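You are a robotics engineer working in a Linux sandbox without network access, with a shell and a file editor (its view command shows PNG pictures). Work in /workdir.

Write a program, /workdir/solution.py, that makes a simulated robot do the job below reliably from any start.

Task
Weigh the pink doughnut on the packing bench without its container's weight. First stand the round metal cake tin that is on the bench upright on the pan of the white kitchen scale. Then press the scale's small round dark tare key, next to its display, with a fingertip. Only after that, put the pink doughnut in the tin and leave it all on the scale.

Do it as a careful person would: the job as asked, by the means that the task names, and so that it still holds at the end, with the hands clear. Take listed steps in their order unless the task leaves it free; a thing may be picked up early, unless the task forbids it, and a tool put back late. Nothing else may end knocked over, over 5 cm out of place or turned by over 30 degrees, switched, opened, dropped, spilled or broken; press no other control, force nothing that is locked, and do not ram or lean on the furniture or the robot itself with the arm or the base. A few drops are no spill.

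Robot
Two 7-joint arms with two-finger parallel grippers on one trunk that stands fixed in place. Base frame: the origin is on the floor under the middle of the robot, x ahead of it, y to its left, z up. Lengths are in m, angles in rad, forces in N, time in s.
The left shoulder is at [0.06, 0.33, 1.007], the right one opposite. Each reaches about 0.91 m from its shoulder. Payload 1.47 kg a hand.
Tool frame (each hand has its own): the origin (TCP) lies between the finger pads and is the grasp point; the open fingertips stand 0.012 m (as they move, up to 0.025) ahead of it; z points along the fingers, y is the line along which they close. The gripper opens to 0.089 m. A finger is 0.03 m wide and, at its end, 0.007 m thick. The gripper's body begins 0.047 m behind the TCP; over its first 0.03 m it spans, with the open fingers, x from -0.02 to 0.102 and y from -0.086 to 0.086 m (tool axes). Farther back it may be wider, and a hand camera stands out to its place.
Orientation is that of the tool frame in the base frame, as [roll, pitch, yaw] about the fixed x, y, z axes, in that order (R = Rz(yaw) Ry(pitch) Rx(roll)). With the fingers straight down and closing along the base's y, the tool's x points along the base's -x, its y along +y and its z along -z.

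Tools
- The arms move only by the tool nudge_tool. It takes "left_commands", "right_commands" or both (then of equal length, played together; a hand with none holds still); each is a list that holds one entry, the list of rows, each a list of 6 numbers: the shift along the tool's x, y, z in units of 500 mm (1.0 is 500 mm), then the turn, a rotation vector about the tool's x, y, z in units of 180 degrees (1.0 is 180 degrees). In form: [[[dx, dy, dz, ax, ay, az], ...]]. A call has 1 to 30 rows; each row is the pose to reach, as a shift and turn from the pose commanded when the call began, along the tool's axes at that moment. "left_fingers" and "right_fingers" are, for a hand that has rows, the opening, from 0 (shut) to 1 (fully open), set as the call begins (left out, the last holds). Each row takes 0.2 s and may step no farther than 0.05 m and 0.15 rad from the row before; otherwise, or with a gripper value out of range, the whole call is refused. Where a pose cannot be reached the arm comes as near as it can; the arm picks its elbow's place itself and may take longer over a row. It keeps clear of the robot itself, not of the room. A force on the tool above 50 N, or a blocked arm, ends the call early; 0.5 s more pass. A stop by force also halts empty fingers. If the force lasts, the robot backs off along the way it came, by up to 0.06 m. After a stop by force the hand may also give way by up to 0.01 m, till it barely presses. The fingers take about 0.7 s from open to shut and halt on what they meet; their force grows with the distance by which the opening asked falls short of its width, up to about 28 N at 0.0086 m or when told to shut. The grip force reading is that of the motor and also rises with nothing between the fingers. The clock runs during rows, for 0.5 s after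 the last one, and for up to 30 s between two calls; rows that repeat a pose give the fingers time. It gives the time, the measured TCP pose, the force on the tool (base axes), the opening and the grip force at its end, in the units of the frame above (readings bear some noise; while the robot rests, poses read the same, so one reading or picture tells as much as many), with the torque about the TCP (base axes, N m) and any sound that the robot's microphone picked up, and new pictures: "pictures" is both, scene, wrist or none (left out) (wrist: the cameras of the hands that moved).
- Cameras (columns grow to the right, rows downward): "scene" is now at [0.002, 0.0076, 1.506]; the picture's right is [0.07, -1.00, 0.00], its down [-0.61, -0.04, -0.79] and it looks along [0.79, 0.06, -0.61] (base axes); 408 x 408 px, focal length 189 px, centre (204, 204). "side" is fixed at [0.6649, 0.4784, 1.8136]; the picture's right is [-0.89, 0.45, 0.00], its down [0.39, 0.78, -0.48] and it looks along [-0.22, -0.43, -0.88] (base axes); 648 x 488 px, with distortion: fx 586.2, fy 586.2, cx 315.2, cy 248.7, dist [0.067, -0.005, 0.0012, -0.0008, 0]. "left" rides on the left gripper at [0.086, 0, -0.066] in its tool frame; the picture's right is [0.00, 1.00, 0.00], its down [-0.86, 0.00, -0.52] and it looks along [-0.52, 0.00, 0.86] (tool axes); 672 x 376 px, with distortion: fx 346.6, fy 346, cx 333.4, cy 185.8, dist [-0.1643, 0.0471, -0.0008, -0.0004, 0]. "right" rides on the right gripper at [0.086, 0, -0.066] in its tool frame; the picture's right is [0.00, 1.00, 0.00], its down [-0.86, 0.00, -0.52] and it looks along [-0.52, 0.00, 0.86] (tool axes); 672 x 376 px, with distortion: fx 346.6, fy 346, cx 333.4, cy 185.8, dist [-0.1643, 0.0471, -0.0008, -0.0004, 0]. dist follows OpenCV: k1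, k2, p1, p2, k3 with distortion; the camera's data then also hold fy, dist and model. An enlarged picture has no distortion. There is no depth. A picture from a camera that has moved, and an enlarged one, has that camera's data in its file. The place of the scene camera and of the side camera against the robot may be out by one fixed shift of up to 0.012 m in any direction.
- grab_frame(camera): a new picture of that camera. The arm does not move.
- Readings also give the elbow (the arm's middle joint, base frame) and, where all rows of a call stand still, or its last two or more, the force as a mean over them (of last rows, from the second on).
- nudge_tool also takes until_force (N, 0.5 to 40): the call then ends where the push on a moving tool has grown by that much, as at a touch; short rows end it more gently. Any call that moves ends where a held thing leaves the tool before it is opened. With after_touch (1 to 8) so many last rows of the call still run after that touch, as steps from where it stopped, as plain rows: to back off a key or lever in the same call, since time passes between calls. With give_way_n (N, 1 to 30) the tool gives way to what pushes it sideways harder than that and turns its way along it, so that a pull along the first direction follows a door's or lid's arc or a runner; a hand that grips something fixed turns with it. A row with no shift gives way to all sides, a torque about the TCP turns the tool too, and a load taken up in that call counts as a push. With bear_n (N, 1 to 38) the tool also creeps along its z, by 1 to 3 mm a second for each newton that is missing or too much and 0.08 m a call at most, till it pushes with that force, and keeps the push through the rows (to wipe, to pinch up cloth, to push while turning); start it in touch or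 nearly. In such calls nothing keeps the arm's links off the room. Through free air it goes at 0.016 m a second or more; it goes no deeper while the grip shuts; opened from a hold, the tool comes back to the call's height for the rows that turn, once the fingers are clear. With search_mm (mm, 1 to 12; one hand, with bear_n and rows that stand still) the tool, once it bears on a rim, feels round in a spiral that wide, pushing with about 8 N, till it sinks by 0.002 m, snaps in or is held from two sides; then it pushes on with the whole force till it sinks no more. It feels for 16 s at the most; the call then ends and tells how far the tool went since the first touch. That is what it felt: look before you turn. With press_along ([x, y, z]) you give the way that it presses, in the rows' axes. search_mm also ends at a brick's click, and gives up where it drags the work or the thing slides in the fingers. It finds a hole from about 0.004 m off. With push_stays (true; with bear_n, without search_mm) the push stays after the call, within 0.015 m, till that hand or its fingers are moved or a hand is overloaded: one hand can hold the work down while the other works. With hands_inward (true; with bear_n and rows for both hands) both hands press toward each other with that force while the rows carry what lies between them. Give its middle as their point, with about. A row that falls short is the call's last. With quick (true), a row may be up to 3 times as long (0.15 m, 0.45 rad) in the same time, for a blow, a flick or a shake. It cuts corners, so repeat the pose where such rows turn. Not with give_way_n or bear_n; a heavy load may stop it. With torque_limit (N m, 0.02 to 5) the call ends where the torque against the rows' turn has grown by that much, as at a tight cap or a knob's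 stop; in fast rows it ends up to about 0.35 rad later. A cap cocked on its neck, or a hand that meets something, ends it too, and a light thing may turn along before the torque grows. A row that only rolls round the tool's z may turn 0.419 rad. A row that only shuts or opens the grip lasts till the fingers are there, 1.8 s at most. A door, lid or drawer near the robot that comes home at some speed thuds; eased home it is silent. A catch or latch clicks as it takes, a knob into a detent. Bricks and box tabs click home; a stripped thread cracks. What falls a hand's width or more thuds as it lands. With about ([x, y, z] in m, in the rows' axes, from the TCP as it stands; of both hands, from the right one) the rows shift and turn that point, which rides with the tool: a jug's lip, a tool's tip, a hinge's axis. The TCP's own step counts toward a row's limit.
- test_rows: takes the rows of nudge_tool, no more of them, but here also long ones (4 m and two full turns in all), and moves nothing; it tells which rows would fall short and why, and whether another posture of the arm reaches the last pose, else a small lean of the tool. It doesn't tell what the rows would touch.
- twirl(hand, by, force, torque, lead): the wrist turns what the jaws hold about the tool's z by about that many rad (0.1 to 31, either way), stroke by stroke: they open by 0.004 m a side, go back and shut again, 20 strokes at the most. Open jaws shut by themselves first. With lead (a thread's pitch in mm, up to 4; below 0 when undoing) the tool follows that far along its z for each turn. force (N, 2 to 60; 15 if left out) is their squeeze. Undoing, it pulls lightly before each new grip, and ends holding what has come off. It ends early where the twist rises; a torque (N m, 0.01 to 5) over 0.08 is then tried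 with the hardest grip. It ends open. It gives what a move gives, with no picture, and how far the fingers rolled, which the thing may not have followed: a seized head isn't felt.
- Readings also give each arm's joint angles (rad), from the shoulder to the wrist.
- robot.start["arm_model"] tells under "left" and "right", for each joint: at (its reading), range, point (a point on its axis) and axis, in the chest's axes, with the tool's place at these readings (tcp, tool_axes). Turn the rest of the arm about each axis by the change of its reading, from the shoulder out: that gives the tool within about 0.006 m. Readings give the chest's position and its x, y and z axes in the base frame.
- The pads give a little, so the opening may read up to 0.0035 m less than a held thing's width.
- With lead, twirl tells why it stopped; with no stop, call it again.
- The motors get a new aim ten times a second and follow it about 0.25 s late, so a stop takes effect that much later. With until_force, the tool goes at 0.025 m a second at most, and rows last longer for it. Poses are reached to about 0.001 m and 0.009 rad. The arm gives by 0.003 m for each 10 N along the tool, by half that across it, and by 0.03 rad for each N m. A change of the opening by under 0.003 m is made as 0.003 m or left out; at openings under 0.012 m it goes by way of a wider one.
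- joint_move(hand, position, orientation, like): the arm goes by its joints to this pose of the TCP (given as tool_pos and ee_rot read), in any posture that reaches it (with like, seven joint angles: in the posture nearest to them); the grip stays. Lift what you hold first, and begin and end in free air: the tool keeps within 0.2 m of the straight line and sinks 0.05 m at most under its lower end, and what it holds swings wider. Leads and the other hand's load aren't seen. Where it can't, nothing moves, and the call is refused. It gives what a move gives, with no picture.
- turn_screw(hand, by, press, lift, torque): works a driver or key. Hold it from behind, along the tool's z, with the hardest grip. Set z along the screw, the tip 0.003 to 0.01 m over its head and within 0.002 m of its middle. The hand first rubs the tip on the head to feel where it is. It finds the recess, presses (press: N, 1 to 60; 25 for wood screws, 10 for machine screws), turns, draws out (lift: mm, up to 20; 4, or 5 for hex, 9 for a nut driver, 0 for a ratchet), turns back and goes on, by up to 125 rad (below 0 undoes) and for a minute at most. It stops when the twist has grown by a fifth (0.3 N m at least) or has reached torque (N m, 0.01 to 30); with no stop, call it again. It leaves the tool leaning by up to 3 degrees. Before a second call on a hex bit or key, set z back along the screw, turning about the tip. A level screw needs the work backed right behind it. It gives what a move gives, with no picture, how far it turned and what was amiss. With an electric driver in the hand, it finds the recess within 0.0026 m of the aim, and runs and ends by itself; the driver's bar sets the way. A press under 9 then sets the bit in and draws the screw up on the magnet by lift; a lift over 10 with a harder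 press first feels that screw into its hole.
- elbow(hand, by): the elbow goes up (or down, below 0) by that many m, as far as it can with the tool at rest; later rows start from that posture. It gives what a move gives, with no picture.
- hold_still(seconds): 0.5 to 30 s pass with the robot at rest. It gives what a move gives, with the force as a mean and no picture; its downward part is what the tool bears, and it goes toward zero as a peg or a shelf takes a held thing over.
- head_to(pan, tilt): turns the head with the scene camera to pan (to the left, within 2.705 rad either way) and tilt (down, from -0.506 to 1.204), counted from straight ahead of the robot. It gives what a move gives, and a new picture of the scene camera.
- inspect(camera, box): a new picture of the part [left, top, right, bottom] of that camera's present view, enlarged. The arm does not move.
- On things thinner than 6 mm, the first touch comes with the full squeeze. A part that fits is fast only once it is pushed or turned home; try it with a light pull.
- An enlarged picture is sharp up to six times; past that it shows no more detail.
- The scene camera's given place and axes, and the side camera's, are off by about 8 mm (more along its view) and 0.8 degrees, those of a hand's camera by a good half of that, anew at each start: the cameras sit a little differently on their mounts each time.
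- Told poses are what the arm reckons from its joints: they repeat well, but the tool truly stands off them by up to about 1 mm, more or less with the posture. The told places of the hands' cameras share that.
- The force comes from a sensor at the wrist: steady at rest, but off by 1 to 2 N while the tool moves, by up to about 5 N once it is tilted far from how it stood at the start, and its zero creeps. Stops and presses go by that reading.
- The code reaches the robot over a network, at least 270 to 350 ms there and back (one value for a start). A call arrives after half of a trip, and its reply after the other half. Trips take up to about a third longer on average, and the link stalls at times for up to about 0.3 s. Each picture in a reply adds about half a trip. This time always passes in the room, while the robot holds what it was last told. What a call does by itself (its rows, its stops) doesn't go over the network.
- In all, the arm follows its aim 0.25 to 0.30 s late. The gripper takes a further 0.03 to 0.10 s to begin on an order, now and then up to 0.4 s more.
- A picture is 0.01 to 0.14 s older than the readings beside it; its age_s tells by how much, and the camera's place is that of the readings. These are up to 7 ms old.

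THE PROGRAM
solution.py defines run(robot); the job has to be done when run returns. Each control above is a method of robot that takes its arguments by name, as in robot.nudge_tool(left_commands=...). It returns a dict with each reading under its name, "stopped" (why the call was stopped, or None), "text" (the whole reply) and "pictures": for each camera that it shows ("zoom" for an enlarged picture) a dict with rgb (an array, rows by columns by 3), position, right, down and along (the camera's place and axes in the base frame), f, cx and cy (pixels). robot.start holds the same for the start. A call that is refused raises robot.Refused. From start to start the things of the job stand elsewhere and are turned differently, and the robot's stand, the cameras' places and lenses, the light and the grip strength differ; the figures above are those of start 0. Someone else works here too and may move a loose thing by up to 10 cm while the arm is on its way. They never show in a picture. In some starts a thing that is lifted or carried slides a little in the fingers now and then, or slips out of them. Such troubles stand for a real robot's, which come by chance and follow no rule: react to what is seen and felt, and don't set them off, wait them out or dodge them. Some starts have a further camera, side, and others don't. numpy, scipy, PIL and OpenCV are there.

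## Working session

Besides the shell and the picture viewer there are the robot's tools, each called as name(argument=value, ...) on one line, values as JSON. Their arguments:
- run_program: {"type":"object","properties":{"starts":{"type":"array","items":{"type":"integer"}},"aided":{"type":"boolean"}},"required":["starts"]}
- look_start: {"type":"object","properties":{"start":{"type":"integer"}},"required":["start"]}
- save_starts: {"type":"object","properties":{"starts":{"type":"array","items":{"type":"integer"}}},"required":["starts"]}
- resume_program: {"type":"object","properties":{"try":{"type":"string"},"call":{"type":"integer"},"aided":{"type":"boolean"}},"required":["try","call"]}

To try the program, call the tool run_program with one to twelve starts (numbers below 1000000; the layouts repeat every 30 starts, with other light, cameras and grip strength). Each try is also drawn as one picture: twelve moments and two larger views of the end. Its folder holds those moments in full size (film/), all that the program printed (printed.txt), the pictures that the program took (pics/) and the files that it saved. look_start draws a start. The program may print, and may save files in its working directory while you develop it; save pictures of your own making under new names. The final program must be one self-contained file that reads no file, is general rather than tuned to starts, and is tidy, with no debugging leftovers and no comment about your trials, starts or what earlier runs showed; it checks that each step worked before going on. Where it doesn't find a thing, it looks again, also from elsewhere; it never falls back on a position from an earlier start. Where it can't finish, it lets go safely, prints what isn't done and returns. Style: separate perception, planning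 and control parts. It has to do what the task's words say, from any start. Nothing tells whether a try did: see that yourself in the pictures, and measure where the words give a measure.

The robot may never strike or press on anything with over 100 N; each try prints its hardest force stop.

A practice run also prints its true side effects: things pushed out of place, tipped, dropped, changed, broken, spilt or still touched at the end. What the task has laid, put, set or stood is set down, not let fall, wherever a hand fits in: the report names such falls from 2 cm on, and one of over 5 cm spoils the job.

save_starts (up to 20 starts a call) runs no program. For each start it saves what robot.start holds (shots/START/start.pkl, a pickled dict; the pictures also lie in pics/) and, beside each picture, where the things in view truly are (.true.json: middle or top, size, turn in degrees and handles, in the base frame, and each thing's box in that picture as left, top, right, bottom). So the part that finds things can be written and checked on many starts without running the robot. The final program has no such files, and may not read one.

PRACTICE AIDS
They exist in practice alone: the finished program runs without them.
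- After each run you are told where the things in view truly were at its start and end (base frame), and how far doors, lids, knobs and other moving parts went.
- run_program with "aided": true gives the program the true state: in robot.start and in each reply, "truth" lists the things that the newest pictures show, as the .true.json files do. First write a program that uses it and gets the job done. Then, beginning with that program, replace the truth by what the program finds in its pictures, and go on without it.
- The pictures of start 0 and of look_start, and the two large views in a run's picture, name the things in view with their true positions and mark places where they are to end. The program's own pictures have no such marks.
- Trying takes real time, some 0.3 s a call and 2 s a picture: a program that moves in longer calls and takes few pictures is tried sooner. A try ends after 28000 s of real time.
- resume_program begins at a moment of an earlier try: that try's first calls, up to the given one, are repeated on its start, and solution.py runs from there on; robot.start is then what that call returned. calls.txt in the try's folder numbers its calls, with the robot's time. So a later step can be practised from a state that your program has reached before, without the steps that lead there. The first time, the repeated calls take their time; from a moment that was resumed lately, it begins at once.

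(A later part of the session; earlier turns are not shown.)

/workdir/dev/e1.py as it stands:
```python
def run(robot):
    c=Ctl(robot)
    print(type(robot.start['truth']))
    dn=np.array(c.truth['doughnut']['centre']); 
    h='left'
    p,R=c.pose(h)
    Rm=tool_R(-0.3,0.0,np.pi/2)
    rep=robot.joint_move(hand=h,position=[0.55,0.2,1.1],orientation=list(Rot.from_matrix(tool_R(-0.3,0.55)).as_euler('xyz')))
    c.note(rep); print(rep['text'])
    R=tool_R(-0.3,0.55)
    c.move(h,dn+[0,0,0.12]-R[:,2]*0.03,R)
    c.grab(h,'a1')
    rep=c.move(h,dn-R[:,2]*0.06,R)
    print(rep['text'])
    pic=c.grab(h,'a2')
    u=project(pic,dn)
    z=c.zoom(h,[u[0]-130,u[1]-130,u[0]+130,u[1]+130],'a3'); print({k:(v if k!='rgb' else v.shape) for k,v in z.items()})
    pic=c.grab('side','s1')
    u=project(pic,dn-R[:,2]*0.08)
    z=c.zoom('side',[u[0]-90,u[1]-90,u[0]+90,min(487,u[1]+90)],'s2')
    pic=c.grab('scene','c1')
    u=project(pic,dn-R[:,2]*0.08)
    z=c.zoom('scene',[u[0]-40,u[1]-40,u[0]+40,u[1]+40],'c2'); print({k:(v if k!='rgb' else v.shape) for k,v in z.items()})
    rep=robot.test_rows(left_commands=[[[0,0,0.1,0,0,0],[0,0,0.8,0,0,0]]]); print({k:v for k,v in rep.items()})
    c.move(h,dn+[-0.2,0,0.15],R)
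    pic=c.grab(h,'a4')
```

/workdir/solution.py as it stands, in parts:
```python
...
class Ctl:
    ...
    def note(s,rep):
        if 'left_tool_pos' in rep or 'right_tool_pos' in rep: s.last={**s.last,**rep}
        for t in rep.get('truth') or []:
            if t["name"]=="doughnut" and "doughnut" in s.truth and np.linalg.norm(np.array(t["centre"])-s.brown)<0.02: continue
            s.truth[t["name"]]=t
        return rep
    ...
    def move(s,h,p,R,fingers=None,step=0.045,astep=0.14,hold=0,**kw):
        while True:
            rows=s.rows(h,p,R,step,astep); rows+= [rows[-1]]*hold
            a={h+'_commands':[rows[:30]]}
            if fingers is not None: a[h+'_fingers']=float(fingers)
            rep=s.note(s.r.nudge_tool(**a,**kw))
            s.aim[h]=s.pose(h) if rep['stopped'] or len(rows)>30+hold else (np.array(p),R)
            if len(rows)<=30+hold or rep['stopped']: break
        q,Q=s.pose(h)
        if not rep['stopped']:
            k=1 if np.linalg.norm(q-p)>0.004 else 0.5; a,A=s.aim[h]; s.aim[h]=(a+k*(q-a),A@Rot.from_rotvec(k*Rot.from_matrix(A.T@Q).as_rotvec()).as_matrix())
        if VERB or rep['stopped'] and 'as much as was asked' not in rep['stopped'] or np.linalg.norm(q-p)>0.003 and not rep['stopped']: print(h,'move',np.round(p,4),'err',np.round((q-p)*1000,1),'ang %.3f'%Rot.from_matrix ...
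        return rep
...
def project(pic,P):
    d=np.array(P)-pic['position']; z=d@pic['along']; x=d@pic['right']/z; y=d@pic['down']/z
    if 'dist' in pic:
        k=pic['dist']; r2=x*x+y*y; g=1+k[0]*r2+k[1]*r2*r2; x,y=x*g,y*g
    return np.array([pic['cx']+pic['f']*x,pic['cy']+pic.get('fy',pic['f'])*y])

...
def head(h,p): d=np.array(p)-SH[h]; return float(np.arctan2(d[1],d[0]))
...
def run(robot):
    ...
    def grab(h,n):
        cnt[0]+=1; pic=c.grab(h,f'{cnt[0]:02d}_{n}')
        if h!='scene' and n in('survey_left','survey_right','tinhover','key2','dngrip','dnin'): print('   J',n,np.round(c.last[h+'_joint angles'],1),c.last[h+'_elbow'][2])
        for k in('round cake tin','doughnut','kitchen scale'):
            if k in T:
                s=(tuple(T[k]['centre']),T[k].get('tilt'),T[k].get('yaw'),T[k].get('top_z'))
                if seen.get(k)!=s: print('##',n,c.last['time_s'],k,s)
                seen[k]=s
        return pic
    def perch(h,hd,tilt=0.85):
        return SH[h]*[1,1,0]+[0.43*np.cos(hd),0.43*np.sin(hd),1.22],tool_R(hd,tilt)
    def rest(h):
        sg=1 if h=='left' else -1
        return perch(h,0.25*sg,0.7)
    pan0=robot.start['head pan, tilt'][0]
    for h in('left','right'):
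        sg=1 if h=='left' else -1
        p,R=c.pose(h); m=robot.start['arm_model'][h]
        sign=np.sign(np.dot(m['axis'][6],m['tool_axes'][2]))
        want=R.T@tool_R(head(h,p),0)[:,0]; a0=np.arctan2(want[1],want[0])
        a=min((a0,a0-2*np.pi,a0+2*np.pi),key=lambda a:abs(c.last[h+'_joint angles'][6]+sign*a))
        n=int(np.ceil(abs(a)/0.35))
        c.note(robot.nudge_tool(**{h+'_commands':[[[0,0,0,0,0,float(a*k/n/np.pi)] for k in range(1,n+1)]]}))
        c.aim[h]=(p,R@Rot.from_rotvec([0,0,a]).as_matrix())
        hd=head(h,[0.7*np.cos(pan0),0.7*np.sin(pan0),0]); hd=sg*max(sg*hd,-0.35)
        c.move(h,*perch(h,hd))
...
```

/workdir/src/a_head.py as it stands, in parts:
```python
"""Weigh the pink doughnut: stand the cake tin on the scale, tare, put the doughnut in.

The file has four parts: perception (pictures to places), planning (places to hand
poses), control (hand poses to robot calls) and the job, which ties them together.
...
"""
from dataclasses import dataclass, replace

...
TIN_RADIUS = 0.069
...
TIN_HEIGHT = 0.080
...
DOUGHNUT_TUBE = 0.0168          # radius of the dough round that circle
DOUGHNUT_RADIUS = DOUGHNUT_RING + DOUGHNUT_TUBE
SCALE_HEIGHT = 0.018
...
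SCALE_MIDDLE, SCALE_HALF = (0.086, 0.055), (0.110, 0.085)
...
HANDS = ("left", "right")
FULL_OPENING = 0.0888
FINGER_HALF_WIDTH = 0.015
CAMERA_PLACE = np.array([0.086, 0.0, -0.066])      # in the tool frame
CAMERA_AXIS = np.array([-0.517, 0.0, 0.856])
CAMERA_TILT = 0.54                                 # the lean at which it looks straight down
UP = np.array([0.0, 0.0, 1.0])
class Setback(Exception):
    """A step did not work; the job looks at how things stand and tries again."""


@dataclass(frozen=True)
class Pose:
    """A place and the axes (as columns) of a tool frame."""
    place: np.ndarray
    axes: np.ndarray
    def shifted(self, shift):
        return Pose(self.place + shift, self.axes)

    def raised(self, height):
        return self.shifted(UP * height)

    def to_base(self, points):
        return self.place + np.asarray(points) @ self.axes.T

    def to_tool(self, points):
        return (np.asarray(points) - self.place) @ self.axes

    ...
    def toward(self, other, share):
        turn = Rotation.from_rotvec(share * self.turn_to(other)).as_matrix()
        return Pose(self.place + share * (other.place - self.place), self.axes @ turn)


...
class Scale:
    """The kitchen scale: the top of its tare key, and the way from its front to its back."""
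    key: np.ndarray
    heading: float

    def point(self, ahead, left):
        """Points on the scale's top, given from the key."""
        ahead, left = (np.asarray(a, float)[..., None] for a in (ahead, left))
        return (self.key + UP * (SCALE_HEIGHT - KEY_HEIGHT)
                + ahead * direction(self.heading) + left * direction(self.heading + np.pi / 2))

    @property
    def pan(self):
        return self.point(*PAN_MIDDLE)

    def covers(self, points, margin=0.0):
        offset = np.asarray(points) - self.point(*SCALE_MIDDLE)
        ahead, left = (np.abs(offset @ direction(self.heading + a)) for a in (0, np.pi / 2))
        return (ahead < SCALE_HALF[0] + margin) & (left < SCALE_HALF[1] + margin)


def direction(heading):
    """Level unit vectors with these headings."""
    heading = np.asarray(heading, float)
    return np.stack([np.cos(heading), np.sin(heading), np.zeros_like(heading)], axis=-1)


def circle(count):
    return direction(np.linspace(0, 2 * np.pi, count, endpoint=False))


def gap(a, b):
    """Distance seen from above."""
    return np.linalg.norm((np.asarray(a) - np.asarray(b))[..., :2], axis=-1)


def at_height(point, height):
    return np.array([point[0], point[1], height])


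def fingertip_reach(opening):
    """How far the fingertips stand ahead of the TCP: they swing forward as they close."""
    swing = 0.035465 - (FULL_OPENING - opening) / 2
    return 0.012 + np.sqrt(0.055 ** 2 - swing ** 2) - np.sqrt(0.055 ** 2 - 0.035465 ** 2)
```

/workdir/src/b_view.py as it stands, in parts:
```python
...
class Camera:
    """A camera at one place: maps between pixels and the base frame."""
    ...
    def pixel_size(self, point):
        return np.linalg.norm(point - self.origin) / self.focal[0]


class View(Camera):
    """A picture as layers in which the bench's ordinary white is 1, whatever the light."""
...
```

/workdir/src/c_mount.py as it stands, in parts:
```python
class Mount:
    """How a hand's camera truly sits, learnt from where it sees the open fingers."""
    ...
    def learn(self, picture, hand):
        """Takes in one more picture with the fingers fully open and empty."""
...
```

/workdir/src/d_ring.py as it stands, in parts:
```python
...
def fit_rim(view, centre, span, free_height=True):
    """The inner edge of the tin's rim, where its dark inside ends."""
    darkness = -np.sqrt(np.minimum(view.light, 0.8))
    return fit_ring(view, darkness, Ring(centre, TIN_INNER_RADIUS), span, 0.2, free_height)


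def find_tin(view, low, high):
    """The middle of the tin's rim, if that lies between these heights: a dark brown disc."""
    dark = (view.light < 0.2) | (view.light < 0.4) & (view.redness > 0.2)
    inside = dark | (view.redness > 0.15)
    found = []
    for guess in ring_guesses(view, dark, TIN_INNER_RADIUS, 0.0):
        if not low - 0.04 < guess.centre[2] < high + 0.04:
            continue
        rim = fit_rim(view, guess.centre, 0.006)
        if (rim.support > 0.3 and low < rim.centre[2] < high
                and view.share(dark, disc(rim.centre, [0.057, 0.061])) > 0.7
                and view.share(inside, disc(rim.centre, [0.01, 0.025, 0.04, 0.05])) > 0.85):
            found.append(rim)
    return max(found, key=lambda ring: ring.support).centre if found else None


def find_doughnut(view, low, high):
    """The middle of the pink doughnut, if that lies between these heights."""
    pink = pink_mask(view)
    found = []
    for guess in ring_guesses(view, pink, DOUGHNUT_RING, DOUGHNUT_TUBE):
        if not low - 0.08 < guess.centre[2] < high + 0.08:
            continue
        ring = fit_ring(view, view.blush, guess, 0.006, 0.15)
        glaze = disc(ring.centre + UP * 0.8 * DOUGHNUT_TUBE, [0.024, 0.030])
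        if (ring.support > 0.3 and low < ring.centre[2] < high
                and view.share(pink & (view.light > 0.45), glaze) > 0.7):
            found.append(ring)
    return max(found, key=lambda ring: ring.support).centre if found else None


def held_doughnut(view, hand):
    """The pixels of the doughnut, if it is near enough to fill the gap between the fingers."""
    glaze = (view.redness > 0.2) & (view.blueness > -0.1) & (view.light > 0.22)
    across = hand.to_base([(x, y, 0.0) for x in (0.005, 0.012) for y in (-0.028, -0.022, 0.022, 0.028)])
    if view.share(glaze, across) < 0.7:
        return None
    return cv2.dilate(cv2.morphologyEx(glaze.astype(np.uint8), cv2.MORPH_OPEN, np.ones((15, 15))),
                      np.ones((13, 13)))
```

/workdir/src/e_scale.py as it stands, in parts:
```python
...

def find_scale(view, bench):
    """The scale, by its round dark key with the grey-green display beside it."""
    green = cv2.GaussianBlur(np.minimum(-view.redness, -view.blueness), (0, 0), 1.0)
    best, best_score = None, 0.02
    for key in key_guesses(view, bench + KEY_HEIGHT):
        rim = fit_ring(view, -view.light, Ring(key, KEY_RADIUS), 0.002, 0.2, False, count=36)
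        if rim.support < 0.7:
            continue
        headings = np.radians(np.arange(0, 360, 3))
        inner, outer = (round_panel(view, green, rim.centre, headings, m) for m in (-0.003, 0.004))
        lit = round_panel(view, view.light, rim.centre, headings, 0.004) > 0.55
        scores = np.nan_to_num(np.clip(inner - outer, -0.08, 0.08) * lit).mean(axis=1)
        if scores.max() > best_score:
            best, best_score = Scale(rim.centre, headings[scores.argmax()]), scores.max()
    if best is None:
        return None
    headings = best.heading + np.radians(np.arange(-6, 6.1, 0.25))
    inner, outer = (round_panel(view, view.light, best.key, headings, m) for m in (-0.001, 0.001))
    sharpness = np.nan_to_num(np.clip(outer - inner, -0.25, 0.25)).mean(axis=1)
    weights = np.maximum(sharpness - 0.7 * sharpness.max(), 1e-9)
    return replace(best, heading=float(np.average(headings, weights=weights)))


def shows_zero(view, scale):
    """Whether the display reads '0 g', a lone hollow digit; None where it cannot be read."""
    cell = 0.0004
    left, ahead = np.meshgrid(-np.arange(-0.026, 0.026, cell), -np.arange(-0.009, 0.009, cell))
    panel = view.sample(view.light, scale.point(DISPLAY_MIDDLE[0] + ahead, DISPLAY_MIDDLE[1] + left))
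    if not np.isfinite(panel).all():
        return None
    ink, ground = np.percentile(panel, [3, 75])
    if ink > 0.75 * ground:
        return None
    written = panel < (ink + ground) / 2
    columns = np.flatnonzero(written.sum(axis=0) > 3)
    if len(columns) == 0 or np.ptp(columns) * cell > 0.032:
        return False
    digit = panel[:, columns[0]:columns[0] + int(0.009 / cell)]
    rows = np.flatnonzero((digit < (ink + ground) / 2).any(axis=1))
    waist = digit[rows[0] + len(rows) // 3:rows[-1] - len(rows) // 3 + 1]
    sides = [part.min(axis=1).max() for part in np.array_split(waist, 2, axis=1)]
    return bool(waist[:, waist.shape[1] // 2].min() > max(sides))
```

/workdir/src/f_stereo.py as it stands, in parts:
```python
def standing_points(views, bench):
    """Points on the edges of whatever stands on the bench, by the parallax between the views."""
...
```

```bash
cd /workdir && cat > src/g_plan.py <<'E'

# -------------------------------------------------------------------------------- planning

TIN_GRIP_RADIUS = 0.0645        # from the tin's middle to the TCP, along the closing line
TIN_GRIP_DEPTH = 0.012          # of the TCP under the rim
TIN_GRIP_BEHIND = 0.003         # shut fingers meet the wall a little ahead of the TCP
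TIN_OPENING = 0.038
DOUGHNUT_OPENING = 0.074        # a squeeze of about 1 N: it holds, and leaves no dent
DOUGHNUT_IN_HAND = np.array([-0.002, 0.0, 0.009])
DOUGHNUT_DIP = 0.55             # its far edge is dipped so far, to reach the tin's floor
HEADING_CHOICES = (0.0, 0.15, -0.15, 0.3, -0.3, 0.5, -0.5, 0.75, -0.75, 1.0, -1.0)


def hand_pose(place, heading, tilt):
    """Fingers down and leaning by tilt toward the heading, the camera on their far side."""
    axes = Rotation.from_euler("yz", [-tilt, heading]).as_matrix() @ np.diag([1.0, -1.0, -1.0])
    return Pose(np.array(place, float), axes)


def heading_and_tilt(pose):
    across = pose.axes[:, 1]
    return np.arctan2(across[0], -across[1]), np.arctan2(pose.axes[2, 0], -pose.axes[2, 2])


class Reach:
    """Where an arm gets to, and the poses that suit it."""

    WRIST_BACK, WRIST_OFFSET, ARM_LENGTH = 0.2468, 0.076, 0.6489
    MARGIN = 0.008
    MOST_TILT = 1.15

    def __init__(self, shoulder):
        self.shoulder = shoulder
        self.outward = np.sign(shoulder[1])

    def heading(self, point):
        return np.arctan2(point[1] - self.shoulder[1], point[0] - self.shoulder[0])

    def allows(self, *poses):
        for pose in poses:
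            x, y, z = pose.to_tool(self.shoulder)
            span = np.hypot(z + self.WRIST_BACK, np.hypot(x, y) - self.WRIST_OFFSET)
            if span > self.ARM_LENGTH - self.MARGIN:
                return False
        return True

    def least_tilt(self, pose_at, start):
        """pose_at(tilt) for the least tilt from start on that is in reach, else for the most."""
        poses = [pose_at(tilt) for tilt in np.arange(start, max(self.MOST_TILT, start + 0.01), 0.02)]
        return next((pose for pose in poses if self.allows(pose)), poses[-1])

    def leaning(self, pose):
        """The pose, leaning as much further as it takes to get there."""
        heading, tilt = heading_and_tilt(pose)
        return self.least_tilt(lambda more: hand_pose(pose.place, heading, more), tilt)

    def looking_at(self, point, distance):
        """The camera at this distance from the point, as nearly over it as may be."""
        def pose_at(tilt):
            pose = hand_pose(point, self.heading(point), tilt)
            return pose.shifted(-pose.axes @ (CAMERA_PLACE + distance * CAMERA_AXIS))
        return self.least_tilt(pose_at, CAMERA_TILT)

    def scanning(self, point, distance):
        """Three camera places for parallax; the last is the one to measure from."""
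        front = self.looking_at(point + 0.035 * direction(self.heading(point)), distance)
        across = front.axes[:, 1]
        behind = front.shifted(-0.035 * np.cross(UP, across))
        return [front.shifted(0.035 * across), front.shifted(-0.035 * across), behind]

    def perch(self, heading, tilt=0.85):
        """High over the room near the shoulder, the camera looking out over it."""
        return hand_pose(self.shoulder + 0.43 * direction(heading) + 0.21 * UP, heading, tilt)

    def parked(self):
        return self.perch(0.25 * self.outward, 0.7)


def box_points(x, y, z, spacing):
    """Points over the faces of a box with these (least, most) bounds."""
    ticks = [np.linspace(low, high, int(abs(high - low) / spacing) + 2) for low, high in (x, y, z)]
    grid = np.stack(np.meshgrid(*ticks, indexing="ij"), axis=-1)
    face = np.ones(grid.shape[:3], bool)
    face[1:-1, 1:-1, 1:-1] = False
    return grid[face]


def hand_points(opening):
    """Points over the fingers, the gripper with its camera and the wrist, in the tool frame."""
    inner, tip, half = opening / 2, fingertip_reach(opening), FINGER_HALF_WIDTH
    finger = np.vstack([box_points((-half, half), (inner, inner + 0.009), (tip - 0.04, tip), 0.005),
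                        box_points((-0.02, 0.02), (inner, inner + 0.025), (-0.047, tip - 0.042), 0.008)])
    return np.vstack([finger, finger * (1, -1, 1),
                      box_points((-0.02, 0.102), (-0.08, 0.08), (-0.077, -0.047), 0.012),
                      box_points((-0.04, 0.04), (-0.045, 0.045), (-0.2, -0.1), 0.015),
                      box_points((-0.11, 0.04), (-0.06, 0.06), (-0.28, -0.21), 0.015)])


class Clutter:
    """What stands on the bench, as upright columns under the points that were seen of it."""

    def __init__(self, tops, bench):
        self.tops = np.unique(np.round(np.reshape(tops, (-1, 3)) / 0.003), axis=0) * 0.003
        columns = [self.tops - UP * drop for drop in np.arange(0, 0.2, 0.005)]
        points = np.vstack(columns)
        self.tree = cKDTree(points[points[:, 2] > bench])

    def crowding(self, pose, points):
        """0 where the points keep a finger's breadth from everything, 1 where they touch."""
        distances, _ = self.tree.query(pose.to_base(points), distance_upper_bound=0.015)
        return max(0.0, 1 - distances.min() / 0.015) ** 2

    def highest(self, start, end, radius):
        """The highest top within radius of the straight way from start to end."""
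        way = (end - start)[:2]
        share = np.clip((self.tops - start)[:, :2] @ way / max(way @ way, 1e-9), 0, 1)
        ahead = (share > 0) & (gap(self.tops, start + share[:, None] * (end - start)) < radius)
        return self.tops[ahead, 2].max(initial=-np.inf)


def rim_points(tin):
    return tin + TIN_RADIUS * circle(120)


def scale_points(scale):
    (ahead, left), (long, wide) = SCALE_MIDDLE, SCALE_HALF
    grid = np.meshgrid(ahead + np.linspace(-long, long, 45), left + np.linspace(-wide, wide, 35))
    return scale.point(*grid).reshape(-1, 3)


@dataclass(frozen=True)
class Transfer:
    """The poses of the hand as it takes a thing up and sets it down elsewhere."""
    hover: Pose
    grasp: Pose
    lifted: Pose
    over: Pose
    release: Pose

    def poses(self):
        return [self.hover, self.grasp, self.lifted, self.over, self.release]


def rim_grasp(rim, heading, tilt, side):
    """The fingers astride the tin's wall, on the hand's right of its middle for side 1."""
    pose = hand_pose(rim - UP * TIN_GRIP_DEPTH - TIN_GRIP_BEHIND * direction(heading), heading, tilt)
    return pose.shifted(side * TIN_GRIP_RADIUS * pose.axes[:, 1])


def tin_transfers(reach, tin, pan, clutter):
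    """Ways to carry the tin level and low to the pan, the best first."""
    goal = pan + UP * TIN_HEIGHT
    floor = max(tin[2] - TIN_HEIGHT + 0.02, pan[2] + 0.027,
                clutter.highest(tin, pan, TIN_RADIUS + 0.008) + 0.02)
    rim = min(floor, pan[2] + 0.14) + TIN_HEIGHT
    hand = hand_points(TIN_OPENING)
    rated = []
    for side, turn, tilt in product((1, -1), HEADING_CHOICES, (0.5, 0.6, 0.7)):
        grasp = rim_grasp(tin, reach.heading(tin) + turn, tilt, side)
        release = rim_grasp(goal, reach.heading(goal), tilt, side)
        plan = Transfer(reach.leaning(grasp.raised(0.07)), grasp, grasp.raised(rim - tin[2]),
                        release.raised(rim - goal[2]), release)
        if reach.allows(*plan.poses()):
            crowding = max(clutter.crowding(pose, hand) for pose in (grasp, release))
            rated.append((5 * crowding + abs(turn) + 2 * tilt + 0.1 * (side == reach.outward), plan))
    return best_first(rated)


def doughnut_grasp(doughnut, heading, tilt):
    pose = hand_pose(doughnut, heading, tilt)
    return pose.shifted(-pose.axes @ DOUGHNUT_IN_HAND)


def over_and_in(reach, tin):
    """The hand over the tin's middle, and as deep in it as the open gripper fits."""
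    heading = reach.heading(tin)
    over = reach.leaning(hand_pose(tin + UP * 0.06, heading, 0.0))
    inside = reach.least_tilt(lambda tilt: hand_pose(tin - UP * (0.030 - 0.02 * tilt), heading, tilt), 0.0)
    return over, inside


def doughnut_transfers(reach, doughnut, tin, clutter, avoid):
    """Ways to bring the doughnut into the tin, the best first; avoid lists headings that failed."""
    over, inside = over_and_in(reach, tin)
    least = heading_and_tilt(inside)[1] + DOUGHNUT_DIP
    hand = hand_points(FULL_OPENING)
    rated = []
    for turn, more in product(HEADING_CHOICES, (-0.15, 0.0, 0.15)):
        heading = reach.heading(doughnut) + turn
        grasp = reach.least_tilt(lambda tilt: doughnut_grasp(doughnut, heading, tilt), least + more)
        lifted = reach.leaning(grasp.raised(over.place[2] - grasp.place[2]))
        plan = Transfer(reach.leaning(grasp.raised(0.045)), grasp, lifted, over, inside)
        if reach.allows(*plan.poses()):
            failed = any(abs(heading - other) < 0.1 for other in avoid)
            misfit = abs(heading_and_tilt(grasp)[1] - least)
            rated.append((5 * clutter.crowding(grasp, hand) + abs(turn) + 3 * misfit + 2 * failed, plan))
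    return best_first(rated)


def key_press(key, heading, tilt):
    """The hand with the lowest edge of its shut fingertips on the key."""
    pose = hand_pose(key, heading, tilt)
    return pose.shifted(-pose.axes @ (-0.0137, 0.0, fingertip_reach(0.0) - 0.001))


def key_presses(reach, scale, clutter):
    """Ways to press the key that keep the hand off the tin, the best first."""
    hand = hand_points(0.0)
    rated = []
    for turn, tilt in product(HEADING_CHOICES, (CAMERA_TILT, 0.75, 0.3, 0.0)):
        heading = reach.heading(scale.key) + turn
        press = key_press(scale.key, heading, tilt)
        if reach.allows(press, reach.leaning(press.raised(0.1))):
            askew = np.linalg.norm(direction(heading) - direction(scale.heading))
            rated.append((8 * clutter.crowding(press.raised(-0.003), hand) + abs(turn) + 0.5 * askew
                          + abs(tilt - CAMERA_TILT), press))
    return best_first(rated)


def best_first(rated):
    return [plan for _, plan in sorted(rated, key=lambda pair: pair[0])]

E
sed -i 's/^from dataclasses import dataclass, replace/from dataclasses import dataclass, replace\nfrom itertools import product/' src/a_head.py
cat > src/h_ctl.py <<'E'

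# --------------------------------------------------------------------------------- control

class Arm:
    """One arm with its gripper and its camera."""

    def __init__(self, robot, name):
        self.robot, self.name = robot, name
        self.model = robot.start["arm_model"][name]
        chest = Pose(np.array(robot.start["chest position"]), np.array(robot.start["chest axes"]).T)
        self.reach = Reach(chest.to_base(self.model["point"][0]))
        self.mount = Mount()
        self._note(robot.start)
        self.aim = self.pose        # the commanded pose, from which a call's rows count

    def _note(self, reply):
        if self.name + "_tool_pos" in reply:
            axes = Rotation.from_euler("xyz", reply[self.name + "_ee_rot"]).as_matrix()
            self.pose = Pose(np.array(reply[self.name + "_tool_pos"]), axes)
            self.opening = reply[self.name + "_gripper_width"]
            self.joints = reply[self.name + "_joint angles"]
        return reply

    def _rows(self, poses):
        return [[float(value) for value in (*self.aim.to_tool(pose.place) / 0.5,
                                            *self.aim.turn_to(pose) / np.pi)] for pose in poses]

    def _steps(self, goals, stride):
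        steps, start = [], self.aim
        for goal in goals:
            count = int(max(np.linalg.norm(goal.place - start.place) / stride,
                            np.linalg.norm(start.turn_to(goal)) / min(0.14, 3.5 * stride))) + 1
            steps += [start.toward(goal, (k + 1) / count) for k in range(count)]
            start = goal
        return steps

    def _play(self, steps, opening=None, **options):
        """Sends the steps as one call and keeps the aim in step with where the hand got to."""
        options[self.name + "_commands"] = [self._rows(steps)]
        if opening is not None:
            options[self.name + "_fingers"] = float(min(opening / FULL_OPENING, 1.0))
        try:
            reply = self._note(self.robot.nudge_tool(**options))
        except self.robot.Refused as refusal:
            raise Setback(f"the {self.name} arm refused a move: {refusal}") from refusal
        arrived = not reply["stopped"] and self._is_at(steps[-1], 0.004, 0.025)
        self.aim = steps[-1].toward(self.pose, 0.5) if arrived else self.pose
        return reply

    def _is_at(self, pose, distance, angle):
        return (np.linalg.norm(pose.place - self.pose.place) < distance
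                and np.linalg.norm(pose.turn_to(self.pose)) < angle)

    def can_follow(self, poses):
        """Whether the arm, by its own reckoning, gets through these poses."""
        try:
            reply = self.robot.test_rows(**{self.name + "_commands": [self._rows(poses)]})
        except self.robot.Refused:
            return False
        return not reply.get(self.name + " hand would fall short")

    def move(self, *goals, opening=None, stride=0.04):
        """Through free air, along straight lines from goal to goal."""
        steps = self._steps(goals, stride)
        for first in range(0, len(steps), 30):
            part = steps[first:first + 30]
            reply = self._play(part, opening)
            if reply["stopped"]:
                raise Setback(f"the {self.name} arm was stopped: {reply['stopped']}")
            if not self._is_at(part[-1], 0.015, 0.08):
                raise Setback(f"the {self.name} arm did not get where it was sent")

    def settle(self, goal):
        """Takes out what is left of the way to a goal that has to be met closely."""
        if not self._is_at(goal, 0.0008, 0.015):
            self.move(self.aim.shifted(goal.place - self.pose.place))

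    def feel(self, goal, force, stride=0.003):
        """Creeps toward the goal; returns whether something stopped the hand on the way."""
        steps = self._steps([goal], max(stride, np.linalg.norm(goal.place - self.aim.place) / 29))
        return bool(self._play(steps[:30], until_force=force)["stopped"])

    def set_fingers(self, opening):
        self._play([self.aim] * 3, opening)

    def turn_camera_outward(self):
        """Rolls the hand till its camera is on the far side, the way that unwinds the wrist."""
        wanted = self.aim.axes.T @ direction(self.reach.heading(self.aim.place))
        sense = np.sign(np.dot(self.model["axis"][6], self.model["tool_axes"][2]))
        rolls = np.arctan2(wanted[1], wanted[0]) + 2 * np.pi * np.array([-1, 0, 1])
        roll = rolls[np.abs(self.joints[6] + sense * rolls).argmin()]
        start = self.aim
        for half in np.array_split(np.linspace(0, roll, 2 + int(abs(roll) / 0.35) + 1)[1:], 2):
            self._play([Pose(start.place, start.axes @ Rotation.from_euler("z", angle).as_matrix())
                        for angle in half], FULL_OPENING)

    def look(self, empty=True):
        """A view from the hand's camera, which learns its mounting from open, empty fingers."""
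        picture = self._note(self.robot.grab_frame(camera=self.name))["pictures"][self.name]
        if empty and self.opening > FULL_OPENING - 0.0003:
            self.mount.learn(picture, self.pose)
        return View(picture, self.mount, self.pose, self.opening)


class Head:
    """The scene camera, kept on one spot to see whether the scale stays where it is."""

    def __init__(self, robot):
        self.robot = robot
        self.camera = Camera(robot.start["pictures"]["scene"])

    def turn_to(self, point):
        way = point - self.camera.origin
        tilt = np.clip(np.arctan2(-way[2], np.hypot(*way[:2])), -0.5, 1.2)
        reply = self.robot.head_to(pan=float(np.arctan2(way[1], way[0])), tilt=float(tilt))
        self.camera = Camera(reply["pictures"]["scene"])

    def look_closely(self, point):
        half = 0.2 / self.camera.pixel_size(point)
        middle = np.clip(self.camera.project(point), half, 2 * self.camera.centre - half)
        box = [int(value) for value in (*(middle - half), *(middle + half))]
        return View(self.robot.inspect(camera="scene", box=box)["pictures"]["zoom"])

E
cat > src/i_job.py <<'E'

# --------------------------------------------------------------------------------- the job

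class Weighing:
    """Looks at the scale, does the first step that is still open, and looks again."""

    MOST_ROUNDS = 14
    BENCH_RANGE = (0.6, 1.05)

    def __init__(self, robot):
        self.robot = robot
        self.arms = [Arm(robot, name) for name in HANDS]
        self.head = Head(robot)
        self.busy = set(self.arms)      # the arms that are not parked
        self.bench = None               # the height of its top
        self.scale = self.tin = self.doughnut = None
        self.scale_from_head = None
        self.failed_headings = []
        self.tin_on_pan = self.tared = self.doughnut_in_tin = self.weight_shown = False

    def run(self):
        for arm in self.arms:
            arm.turn_camera_outward()
        lost = True
        for _ in range(self.MOST_ROUNDS):
            try:
                if lost:
                    self.search()
                    lost = False
                self.check_scale()
                if not self.tin_on_pan:
                    self.stand_tin_on_pan()
                elif not self.doughnut_in_tin:
                    self.put_doughnut_in_tin() if self.tared else self.press_tare()
                else:
                    break
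            except NotFound as trouble:
                print(f"Cannot see {trouble}.")
                if lost:
                    break
                lost = True
            except Setback as trouble:
                print(f"Setback: {trouble}.")
        for arm in list(self.busy):
            with suppress(Setback):
                self.park(arm)
        self.report()

    def report(self):
        steps = {"the tin is not on the pan": self.tin_on_pan,
                 "the scale is not tared": self.tared,
                 "the doughnut is not in the tin": self.doughnut_in_tin,
                 "the display shows no weight": self.weight_shown}
        undone = [text for text, done in steps.items() if not done]
        print("Not done: " + "; ".join(undone) + "." if undone else
              "Done: the doughnut lies in the tin on the tared scale.")

    # Getting about

    def travel(self, arm, goal, opening=None):
        """To the goal, at a height that clears the tin even where it stands on the scale."""
        safe = self.bench + 0.165 if self.bench else -np.inf
        if gap(arm.aim.place, goal.place) < 0.012:
            return arm.move(goal, opening=opening)
        way = [arm.reach.leaning(pose.raised(safe - pose.place[2]))
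               for pose in (arm.aim, goal) if pose.place[2] < safe]
        arm.move(*way, goal, opening=opening)

    def park(self, arm):
        self.travel(arm, arm.reach.parked())
        self.busy.discard(arm)

    def arm_for(self, *points):
        """The arm that has least far to stretch, with the other one out of its way."""
        def stretch(arm):
            return max(gap(point, arm.reach.shoulder) for point in points) - 0.02 * (arm in self.busy)
        arm = min(self.arms, key=stretch)
        for other in self.busy - {arm}:
            self.park(other)
        self.busy.add(arm)
        return arm

    @staticmethod
    def first_workable(arm, plans, poses_of, thing):
        for plan in plans[:6]:
            if arm.can_follow(poses_of(plan)):
                return plan
        raise Setback(f"{thing} is out of reach")

    # Looking

    def tin_in(self, view):
        return find_tin(view, self.bench + TIN_HEIGHT - 0.025, self.bench + TIN_HEIGHT + 0.045)

    def doughnut_in(self, view):
        return find_doughnut(view, self.bench - 0.025, self.bench + 0.08)

    def scale_in(self, view):
        return find_scale(view, self.bench)

    def search(self):
        """Sweeps the hands' cameras over the room till they have seen all three things."""
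        ahead = 0.7 * direction(self.robot.start["head pan, tilt"][0])
        first = [np.maximum(arm.reach.outward * arm.reach.heading(ahead), -0.35) for arm in self.arms]
        sweeps = [(first, 0.85), ((-0.35, -0.35), 0.55), ((0.3, 0.3), 0.85), ((1.0, 1.0), 0.85),
                  ((0.6, 0.6), 0.55), ((-0.2, -0.2), 1.0)]
        views = []
        for arm in sorted(self.arms, key=lambda arm: arm not in self.busy):
            if self.bench:
                self.park(arm)
        for headings, tilt in sweeps:
            for arm, heading in zip(self.arms, headings):
                self.busy.add(arm)
                with suppress(Setback):
                    arm.move(arm.reach.perch(arm.reach.outward * heading, tilt), opening=FULL_OPENING)
            views += [arm.look() for arm in self.arms]
            missing = self.pick_out(views)
            if not missing:
                self.head.turn_to(self.scale.key)
                return
        raise NotFound(missing)

    def pick_out(self, views):
        """Takes the things' places from the views; returns the name of one that none shows."""
        def nearest(find, place_of=lambda found: found):
            seen = [(found, view) for view in views for found in [find(view)] if found is not None]
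            return min(seen, key=lambda pair: gap(place_of(pair[0]), pair[1].origin), default=[None])[0]

        low, high = self.BENCH_RANGE
        doughnut = nearest(lambda view: find_doughnut(view, low, high))
        if doughnut is None:
            return "the pink doughnut"
        rim = (self.bench or doughnut[2] - DOUGHNUT_TUBE) + TIN_HEIGHT
        tin = nearest(lambda view: find_tin(view, rim - 0.04, rim + 0.05))
        if tin is None:
            return "the cake tin"
        bench = self.bench or tin[2] - TIN_HEIGHT
        scale = nearest(lambda view: find_scale(view, bench), lambda found: found.key)
        if scale is None:
            return "the scale"
        self.doughnut, self.tin, self.scale, self.bench = doughnut, tin, scale, bench
        return None

    def look_for(self, arm, point, distance, find, thing):
        """Looks down on the point, then from other places round it, till find sees the thing."""
        heading = arm.reach.heading(point)
        for ahead, left, higher in ((0, 0, 0), (-0.04, 0, 0.09), (0, 0.1, 0.06), (0, -0.1, 0.06)):
            spot = point + ahead * direction(heading) + left * direction(heading + np.pi / 2)
            self.travel(arm, arm.reach.looking_at(spot, distance + higher), FULL_OPENING)
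            view = arm.look()
            found = find(view)
            if found is not None:
                return found, view
        raise NotFound(thing)

    def scan(self, arm, point, distance, find, thing):
        """The thing's place, and points on what stands round it."""
        views = []
        for pose in arm.reach.scanning(point, distance):
            self.travel(arm, pose, FULL_OPENING)
            views.insert(0, arm.look())
        found = find(views[0])
        if found is None:
            found, _ = self.look_for(arm, point, distance + 0.03, find, thing)
        return found, standing_points(views, self.bench)

    def check_scale(self):
        """Sees from above where the scale is, what is on it and what it shows."""
        if self.tared and not self.doughnut_in_tin:
            arm = self.arm_for(self.doughnut, self.scale.pan)
        else:
            arm = self.arm_for(self.scale.pan if self.tin_on_pan else self.tin, self.scale.pan)
        spot = self.scale.point(0.06, 0.04)
        self.scale, view = self.look_for(arm, spot, 0.33, self.scale_in, "the scale")
        if gap(spot, self.scale.point(0.06, 0.04)) > 0.04:
            spot = self.scale.point(0.06, 0.04)
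            self.scale, view = self.look_for(arm, spot, 0.33, self.scale_in, "the scale")
        tin, doughnut = self.tin_in(view), self.doughnut_in(view)
        self.tin = self.tin if tin is None else tin
        self.doughnut = self.doughnut if doughnut is None else doughnut
        self.tin_on_pan = (tin is not None and gap(tin, self.scale.pan) < 0.013
                           and abs(tin[2] - TIN_HEIGHT - self.scale.pan[2]) < 0.011)
        self.doughnut_in_tin = (tin is not None and doughnut is not None
                                and gap(doughnut, tin) < 0.04 and doughnut[2] < tin[2] - 0.02)
        zero = shows_zero(view, self.scale)
        self.weight_shown = self.doughnut_in_tin and not zero
        doughnut_on_scale = doughnut is not None and self.scale.covers(doughnut, 0.03)
        if not doughnut_on_scale and (not self.tin_on_pan or zero is False):
            self.tared = False
        if not self.tin_on_pan:
            self.scale_from_head = self.scale_in(self.head.look_closely(self.scale.key))

    # The tin

    def stand_tin_on_pan(self):
        arm = self.arm_for(self.tin, self.scale.pan)
        between = self.tin + (self.scale.pan - self.tin) * min(0.4, 0.11 / gap(self.tin, self.scale.pan))
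        self.tin, tops = self.scan(arm, at_height(between, self.bench), 0.4, self.tin_in, "the cake tin")
        clutter = Clutter(tops[gap(tops, self.tin) > TIN_RADIUS + 0.008], self.bench)
        plans = tin_transfers(arm.reach, self.tin, self.scale.pan, clutter)
        plan = self.first_workable(arm, plans, Transfer.poses, "the tin")
        plan = self.grip_tin(arm, plan)
        try:
            release = self.carry_tin(arm, plan)
        except Setback:
            self.give_up_tin(arm, plan)
            raise
        self.set_down_tin(arm, release)
        self.tin, self.tin_on_pan = self.scale.pan + UP * TIN_HEIGHT, True

    def grip_tin(self, arm, plan):
        """Corrects the plan by a close look at the rim, and shuts the fingers on the wall."""
        self.travel(arm, plan.hover, TIN_OPENING)
        planned, seen = self.tin, self.tin_in(arm.look())
        self.tin = planned if seen is None else seen
        if seen is None or gap(seen, planned) > 0.012:
            raise Setback("the tin is no longer where it was")
        shift = seen - planned
        plan = replace(plan, grasp=plan.grasp.shifted(shift), lifted=plan.lifted.shifted(shift))
        arm.move(plan.grasp.raised(0.045))
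        if arm.feel(plan.grasp, 4.0, 0.008):
            arm.move(plan.hover)
            raise Setback("the fingers met something on the way down to the tin's wall")
        arm.set_fingers(0.0)
        if not self.holds_tin(arm):
            self.let_go(arm, TIN_OPENING)
            raise Setback("the fingers did not close on the tin's wall")
        return plan

    @staticmethod
    def holds_tin(arm):
        return 0.002 < arm.opening < 0.02

    def hanging_tin(self, arm, expected):
        """Where the rim of the held tin is, seen by the camera of the hand that holds it."""
        rim = fit_rim(arm.look(), expected, 0.012)
        if not self.holds_tin(arm) or rim.support < 0.15:
            raise Setback("the tin has slipped in the fingers")
        return rim.centre

    def carry_tin(self, arm, plan):
        """Lifts the tin and brings it over the pan; returns the pose in which it will stand."""
        in_hand = plan.grasp.to_tool(self.tin)
        arm.move(plan.lifted, stride=0.015)
        in_hand = arm.pose.to_tool(self.hanging_tin(arm, arm.pose.to_base(in_hand)))
        arm.move(plan.over, stride=0.025)
        rim = self.hanging_tin(arm, arm.pose.to_base(in_hand))
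        self.follow_scale()
        shift = at_height(self.scale.pan - rim, 0.0)
        if gap(shift, 0) > 0.004:
            arm.move(arm.aim.shifted(shift), stride=0.02)
        return arm.aim.raised(plan.release.place[2] - arm.aim.place[2])

    def follow_scale(self):
        """Moves the scale's known place by as much as the head's camera has seen it move."""
        before, now = self.scale_from_head, self.scale_in(self.head.look_closely(self.scale.key))
        if before is not None and now is not None and gap(before.pan, now.pan) > 0.008:
            self.scale = Scale(self.scale.key + now.key - before.key,
                               self.scale.heading + now.heading - before.heading)
            self.scale_from_head = now

    def set_down_tin(self, arm, pose):
        self.lower_to_contact(arm, pose, 2.5, SCALE_HEIGHT + 0.01)
        self.let_go(arm, TIN_OPENING)

    def give_up_tin(self, arm, plan):
        """Stands a tin that is still held back where it was, and takes the hand away."""
        self.tin = arm.pose.to_base(plan.grasp.to_tool(self.tin))
        with suppress(Setback):
            arm.set_fingers(0.0)
            if self.holds_tin(arm):
                arm.move(plan.lifted, stride=0.02)
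                self.lower_to_contact(arm, plan.grasp, 2.5, 0.01)
        self.let_go(arm, TIN_OPENING)

    @staticmethod
    def lower_to_contact(arm, pose, force, beyond):
        """Feels down to the pose and a bit beyond; returns how far over it the hand stopped.

        A stop that comes early counts only once it has come twice at the same height.
        """
        last = np.inf
        for _ in range(3):
            arm.feel(pose.raised(-beyond), force)
            height = arm.pose.place[2] - pose.place[2]
            if height < 0.004 or abs(height - last) < 0.002:
                break
            last = height
            arm.move(arm.aim.raised(0.003))
        return arm.pose.place[2] - pose.place[2]

    @staticmethod
    def let_go(arm, opening):
        arm.set_fingers(opening)
        arm.move(*(arm.reach.leaning(arm.aim.raised(height)) for height in (0.035, 0.07)), stride=0.02)

    # The tare key

    def press_tare(self):
        arm = self.arm_for(self.scale.key)
        clutter = Clutter(rim_points(self.tin), self.bench)
        press = self.first_workable(arm, key_presses(arm.reach, self.scale, clutter),
                                    lambda pose: [pose], "the tare key")
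        heading, tilt = heading_and_tilt(press)
        over = hand_pose(self.scale.key, heading, CAMERA_TILT)
        over = arm.reach.leaning(over.shifted(-over.axes @ (CAMERA_PLACE + 0.21 * CAMERA_AXIS)))
        self.travel(arm, over, 0.0)
        planned, seen = self.scale, self.scale_in(arm.look())
        if seen is None or gap(seen.key, planned.key) > 0.012:
            raise Setback("the scale is no longer where it was")
        self.scale = seen
        press = key_press(seen.key, heading, tilt)
        arm.move(press.raised(0.05), press.raised(0.012))
        height = self.lower_to_contact(arm, press, 4.0, 0.008)
        arm.move(press.raised(0.05), over)
        if not -0.007 < height < 0.004:
            raise Setback("the fingertip did not meet the tare key")
        for _ in range(2):
            self.robot.hold_still(seconds=1.5)
            self.tared = bool(shows_zero(arm.look(), self.scale))
            if self.tared:
                return
        raise Setback("the display did not go to zero")

    # The doughnut

    def put_doughnut_in_tin(self):
        arm = self.arm_for(self.doughnut, self.scale.pan)
        tin = at_height(self.tin, self.scale.pan[2] + TIN_HEIGHT)
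        self.doughnut, tops = self.scan(arm, self.doughnut, 0.28, self.doughnut_in, "the pink doughnut")
        tops = tops[gap(tops, self.doughnut) > DOUGHNUT_RADIUS + 0.003]
        clutter = Clutter(np.vstack([tops, rim_points(tin), scale_points(self.scale)]), self.bench)
        plans = doughnut_transfers(arm.reach, self.doughnut, tin, clutter, self.failed_headings)
        plan = self.first_workable(arm, plans, Transfer.poses, "the doughnut")
        plan = self.grip_doughnut(arm, plan)
        try:
            self.carry_doughnut(arm, plan, tin)
        except Setback:
            self.give_up_doughnut(arm, plan)
            raise
        self.release_doughnut(arm)

    def grip_doughnut(self, arm, plan):
        """Corrects the plan by a close look, feels for the bench and squeezes the doughnut."""
        self.travel(arm, plan.hover, FULL_OPENING)
        planned, seen = self.doughnut, self.doughnut_in(arm.look(empty=False))
        self.doughnut = planned if seen is None else seen
        if seen is None or gap(seen, planned) > 0.015:
            raise Setback("the doughnut is no longer where it was")
        heading, tilt = heading_and_tilt(plan.grasp)
        swing = plan.grasp.axes[:, 2] * (fingertip_reach(DOUGHNUT_OPENING) - fingertip_reach(FULL_OPENING))
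        grasp = doughnut_grasp(seen, heading, tilt)
        lowest = FINGER_HALF_WIDTH * np.sin(tilt) + fingertip_reach(FULL_OPENING) * np.cos(tilt)
        touch = Pose(at_height(grasp.place + swing, seen[2] - DOUGHNUT_TUBE + lowest), grasp.axes)
        arm.move(touch.raised(0.035))
        arm.settle(touch.raised(0.035))
        if self.lower_to_contact(arm, touch, 2.0, 0.005) > 0.006:
            self.failed_headings.append(heading)
            arm.move(plan.hover)
            raise Setback("the fingers met something on the way down round the doughnut")
        arm.move(arm.aim.shifted(UP * 0.0015 - swing))
        arm.set_fingers(DOUGHNUT_OPENING)
        return replace(plan, grasp=arm.aim, lifted=plan.lifted.shifted(at_height(seen - planned, 0.0)))

    @staticmethod
    def look_past_doughnut(arm):
        view = arm.look(empty=False)
        doughnut = held_doughnut(view, arm.pose)
        if doughnut is None:
            raise Setback("the doughnut is not in the fingers")
        view.hidden |= doughnut
        return view

    def carry_doughnut(self, arm, plan, tin):
        """Lifts the doughnut, makes sure of the tin under it, and lowers it in."""
        arm.move(plan.lifted, stride=0.035)
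        self.look_past_doughnut(arm)
        arm.move(plan.over, stride=0.03)
        rim = fit_rim(self.look_past_doughnut(arm), tin, 0.012, free_height=False)
        if rim.support < 0.25:
            raise Setback("the tin is no longer where it was")
        _, inside = over_and_in(arm.reach, rim.centre)
        arm.move(inside.raised(0.05).toward(plan.over, 0.3), inside.raised(0.015), stride=0.015)
        if arm.feel(inside, 3.0):
            arm.move(arm.aim.raised(0.002))

    def release_doughnut(self, arm):
        arm.set_fingers(0.082)
        self.let_go(arm, FULL_OPENING)

    def give_up_doughnut(self, arm, plan):
        """Lays a doughnut that is still held back where it was, and takes the hand away."""
        self.doughnut = at_height(arm.pose.place, self.doughnut[2])
        with suppress(Setback):
            arm.move(arm.reach.leaning(arm.aim.raised(plan.over.place[2] - arm.aim.place[2])))
            self.look_past_doughnut(arm)
            arm.move(plan.lifted, plan.grasp.raised(0.02), stride=0.03)
            self.lower_to_contact(arm, plan.grasp, 2.0, 0.002)
            self.doughnut = arm.pose.to_base(DOUGHNUT_IN_HAND)
            arm.set_fingers(0.082)
        self.let_go(arm, FULL_OPENING)


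def run(robot):
    Weighing(robot).run()
E
python - <<'E'
s=open('/workdir/src/a_head.py').read()
s=s.replace("from dataclasses","from contextlib import suppress\nfrom dataclasses")
s=s.replace('''tries again."""

''','''tries again."""


class NotFound(Exception):
    """A thing was not to be seen from any of the places that were tried."""

''',1)
open('/workdir/src/a_head.py','w').write(s)
E
cat > dev/debug.py <<'E'


# ---- development only
import pickle, builtins, time as _time
_LOG=open('log.txt','w')
def dlog(*a): builtins.print(*a,file=_LOG,flush=True)
class _Spy:
    def __init__(s,r): s.r=r; s.start=r.start; s.Refused=r.Refused; s.n=0; s.truth={}; s.last=dict(r.start); s.job=None; s.seen={}
    def __getattr__(s,name):
        import inspect as I
        def call(**kw):
            who=[f.function for f in I.stack()[1:7] if not f.function.startswith(('_','<')) and f.function not in('run','call')]
            try: rep=getattr(s.r,name)(**kw)
            except Exception as e: dlog('EXC',name,e); raise
            s.n+=1; s.last.update({k:v for k,v in rep.items() if k!='pictures'})
            for t in rep.get('truth') or []:
                if t['name']=='doughnut' and abs(t['centre'][2]-0.87)<0.0005 and 'doughnut' in s.truth and gap(t['centre'],s.truth['doughnut']['centre'])>0.15: continue
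                s.truth[t['name']]=t
            h='left' if 'left_commands' in kw else 'right'
            if name=='nudge_tool':
                a=s.job.arms[HANDS.index(h)]
                dlog(s.n,rep['time_s'],h[0],'<'.join(who[:3]),len(kw[h+'_commands'][0]),rep[h+'_tool_pos'],'F',rep[h+'_contact_force'],'w',rep[h+'_gripper_width'],(rep['stopped'] or '')[:200],rep.get('heard') or '',[f'{k}:{v}' for k,v in rep.items() if 'reach' in k or 'short' in k] or '')
            elif name=='test_rows': dlog(s.n,'test',{k:v for k,v in rep.items() if 'short' in k or 'posture' in k or 'lean' in k})
            for cam,pic in (rep.get('pictures') or {}).items():
                f=f'{s.n:03d}_{who[1] if len(who)>1 else who[0]}'; dlog(s.n,'pic',f)
                pickle.dump(dict(pic=pic,last={k:v for k,v in s.last.items() if k not in('pictures','arm_model')},truth=s.truth),open(f+'.pkl','wb'))
                for k in('round cake tin','doughnut','kitchen scale'):
                    if k in s.truth:
                        t=s.truth[k]; v=(t['centre'],t.get('tilt'),t.get('yaw'),t.get('top_z'))
                        if s.seen.get(k)!=v: dlog('   ##',k,v)
                        s.seen[k]=v
            return rep
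        return call
def _wrap(name):
    f=globals()[name]
    def g(*a,**k):
        r=f(*a,**k); v=r
        if isinstance(r,Ring): v=(np.round(r.centre,4),round(r.support,2))
        elif isinstance(r,Scale): v=(np.round(r.key,4),round(np.degrees(r.heading),1))
        elif isinstance(r,np.ndarray): v=np.round(r,4) if r.size<5 else r.shape
        elif isinstance(r,list): v=[np.round(heading_and_tilt(getattr(p,'grasp',p)),2) for p in r[:2]]
        import inspect as I
        if I.stack()[1].function!='find_tin': dlog('   ',name,v)
        return r
    globals()[name]=g
for _n in('find_tin','find_doughnut','find_scale','shows_zero','fit_rim','held_doughnut','tin_transfers','doughnut_transfers','key_presses'): _wrap(_n)
def print(*a): dlog('PRINT',*a); builtins.print(*a)
def run(robot):
    spy=_Spy(robot); spy.job=Weighing(spy); spy.job.run(); dlog('bench',spy.job.bench)
E
cat > dev/build.sh <<'E'
#!/bin/sh
cd /workdir; cat src/*.py | cat -s | python -c "
import sys,re
s=sys.stdin.read()
s=re.sub(r'\n+(?=(class |def |@dataclass|# -----))','\n\n\n',s)
s=re.sub(r'(@dataclass.*)\n\n\n',r'\1\n',s)
s=re.sub(r'(# -----.*)\n\n\n',r'\1\n\n',s)
sys.stdout.write(s)" > solution.py
[ "$1" = debug ] && cat dev/debug.py >> solution.py
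python -m py_compile solution.py; wc -l solution.py
E
chmod +x dev/build.sh; dev/build.sh debug
```

```text
1357 solution.py
```

run_program(starts=[1], aided=true)

```text
start 1: the program ran to its end; ended at 133 s after 71 calls; force stops 0; side effects: none; picture: runs/015_start1/film.png
truly, at the start (base frame, m): round cake tin middle [0.67, -0.33, 0.89], turned 0.0 degrees; kitchen scale pan top [0.608, -0.06, 0.868], turned -90.0 degrees; kitchen scale tare button middle [0.504, -0.115, 0.869], slid to -0.0 (shut 0.0, open 0.002); doughnut middle [0.77, 0.06, 0.866]; sponge middle [0.53, -0.75, 0.866]
truly, at the end (base frame, m): round cake tin middle [0.608, -0.06, 0.908], turned 26.0 degrees; kitchen scale pan top [0.608, -0.06, 0.868], turned -90.0 degrees; kitchen scale tare button middle [0.504, -0.115, 0.869], slid to -0.0 (shut 0.0, open 0.002); doughnut middle [0.601, -0.055, 0.889]; bread roll middle [0.561, 0.415, 0.877]; order card middle [0.55, -0.43, 0.85], turned -85.0 degrees; bread roll middle [0.68, 0.409, 0.877]; order card middle [0.55, -0.28, 0.85], turned -90.0 degrees; baking tray middle [0.62, 0.3, 0.859], turned 90.0 degrees; doughnut middle [0.68, 0.295, 0.87]; spray bottle trigger middle [0.89, -0.393, 1.075], turned to -0.0 degrees (shut 0.0, open 20.0); cookie middle [0.565, 0.185, 0.861], turned 0.0 degrees
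truly, parts that move: kitchen scale tare button slides from 0 (shut) to 2 (open) mm: -0 at the start, -0 to 1.3 on the way, -0 at the end; spray bottle trigger turns from 0 (shut) to 20 (open) degrees: -0 at the start, -0 to -0 on the way, -0 at the end; desk fan speed dial turns from 0 (shut) to 120 (open) degrees: 0 at the start, 0 to 0 on the way, 0 at the end
Done: the doughnut lies in the tin on the tared scale.
```

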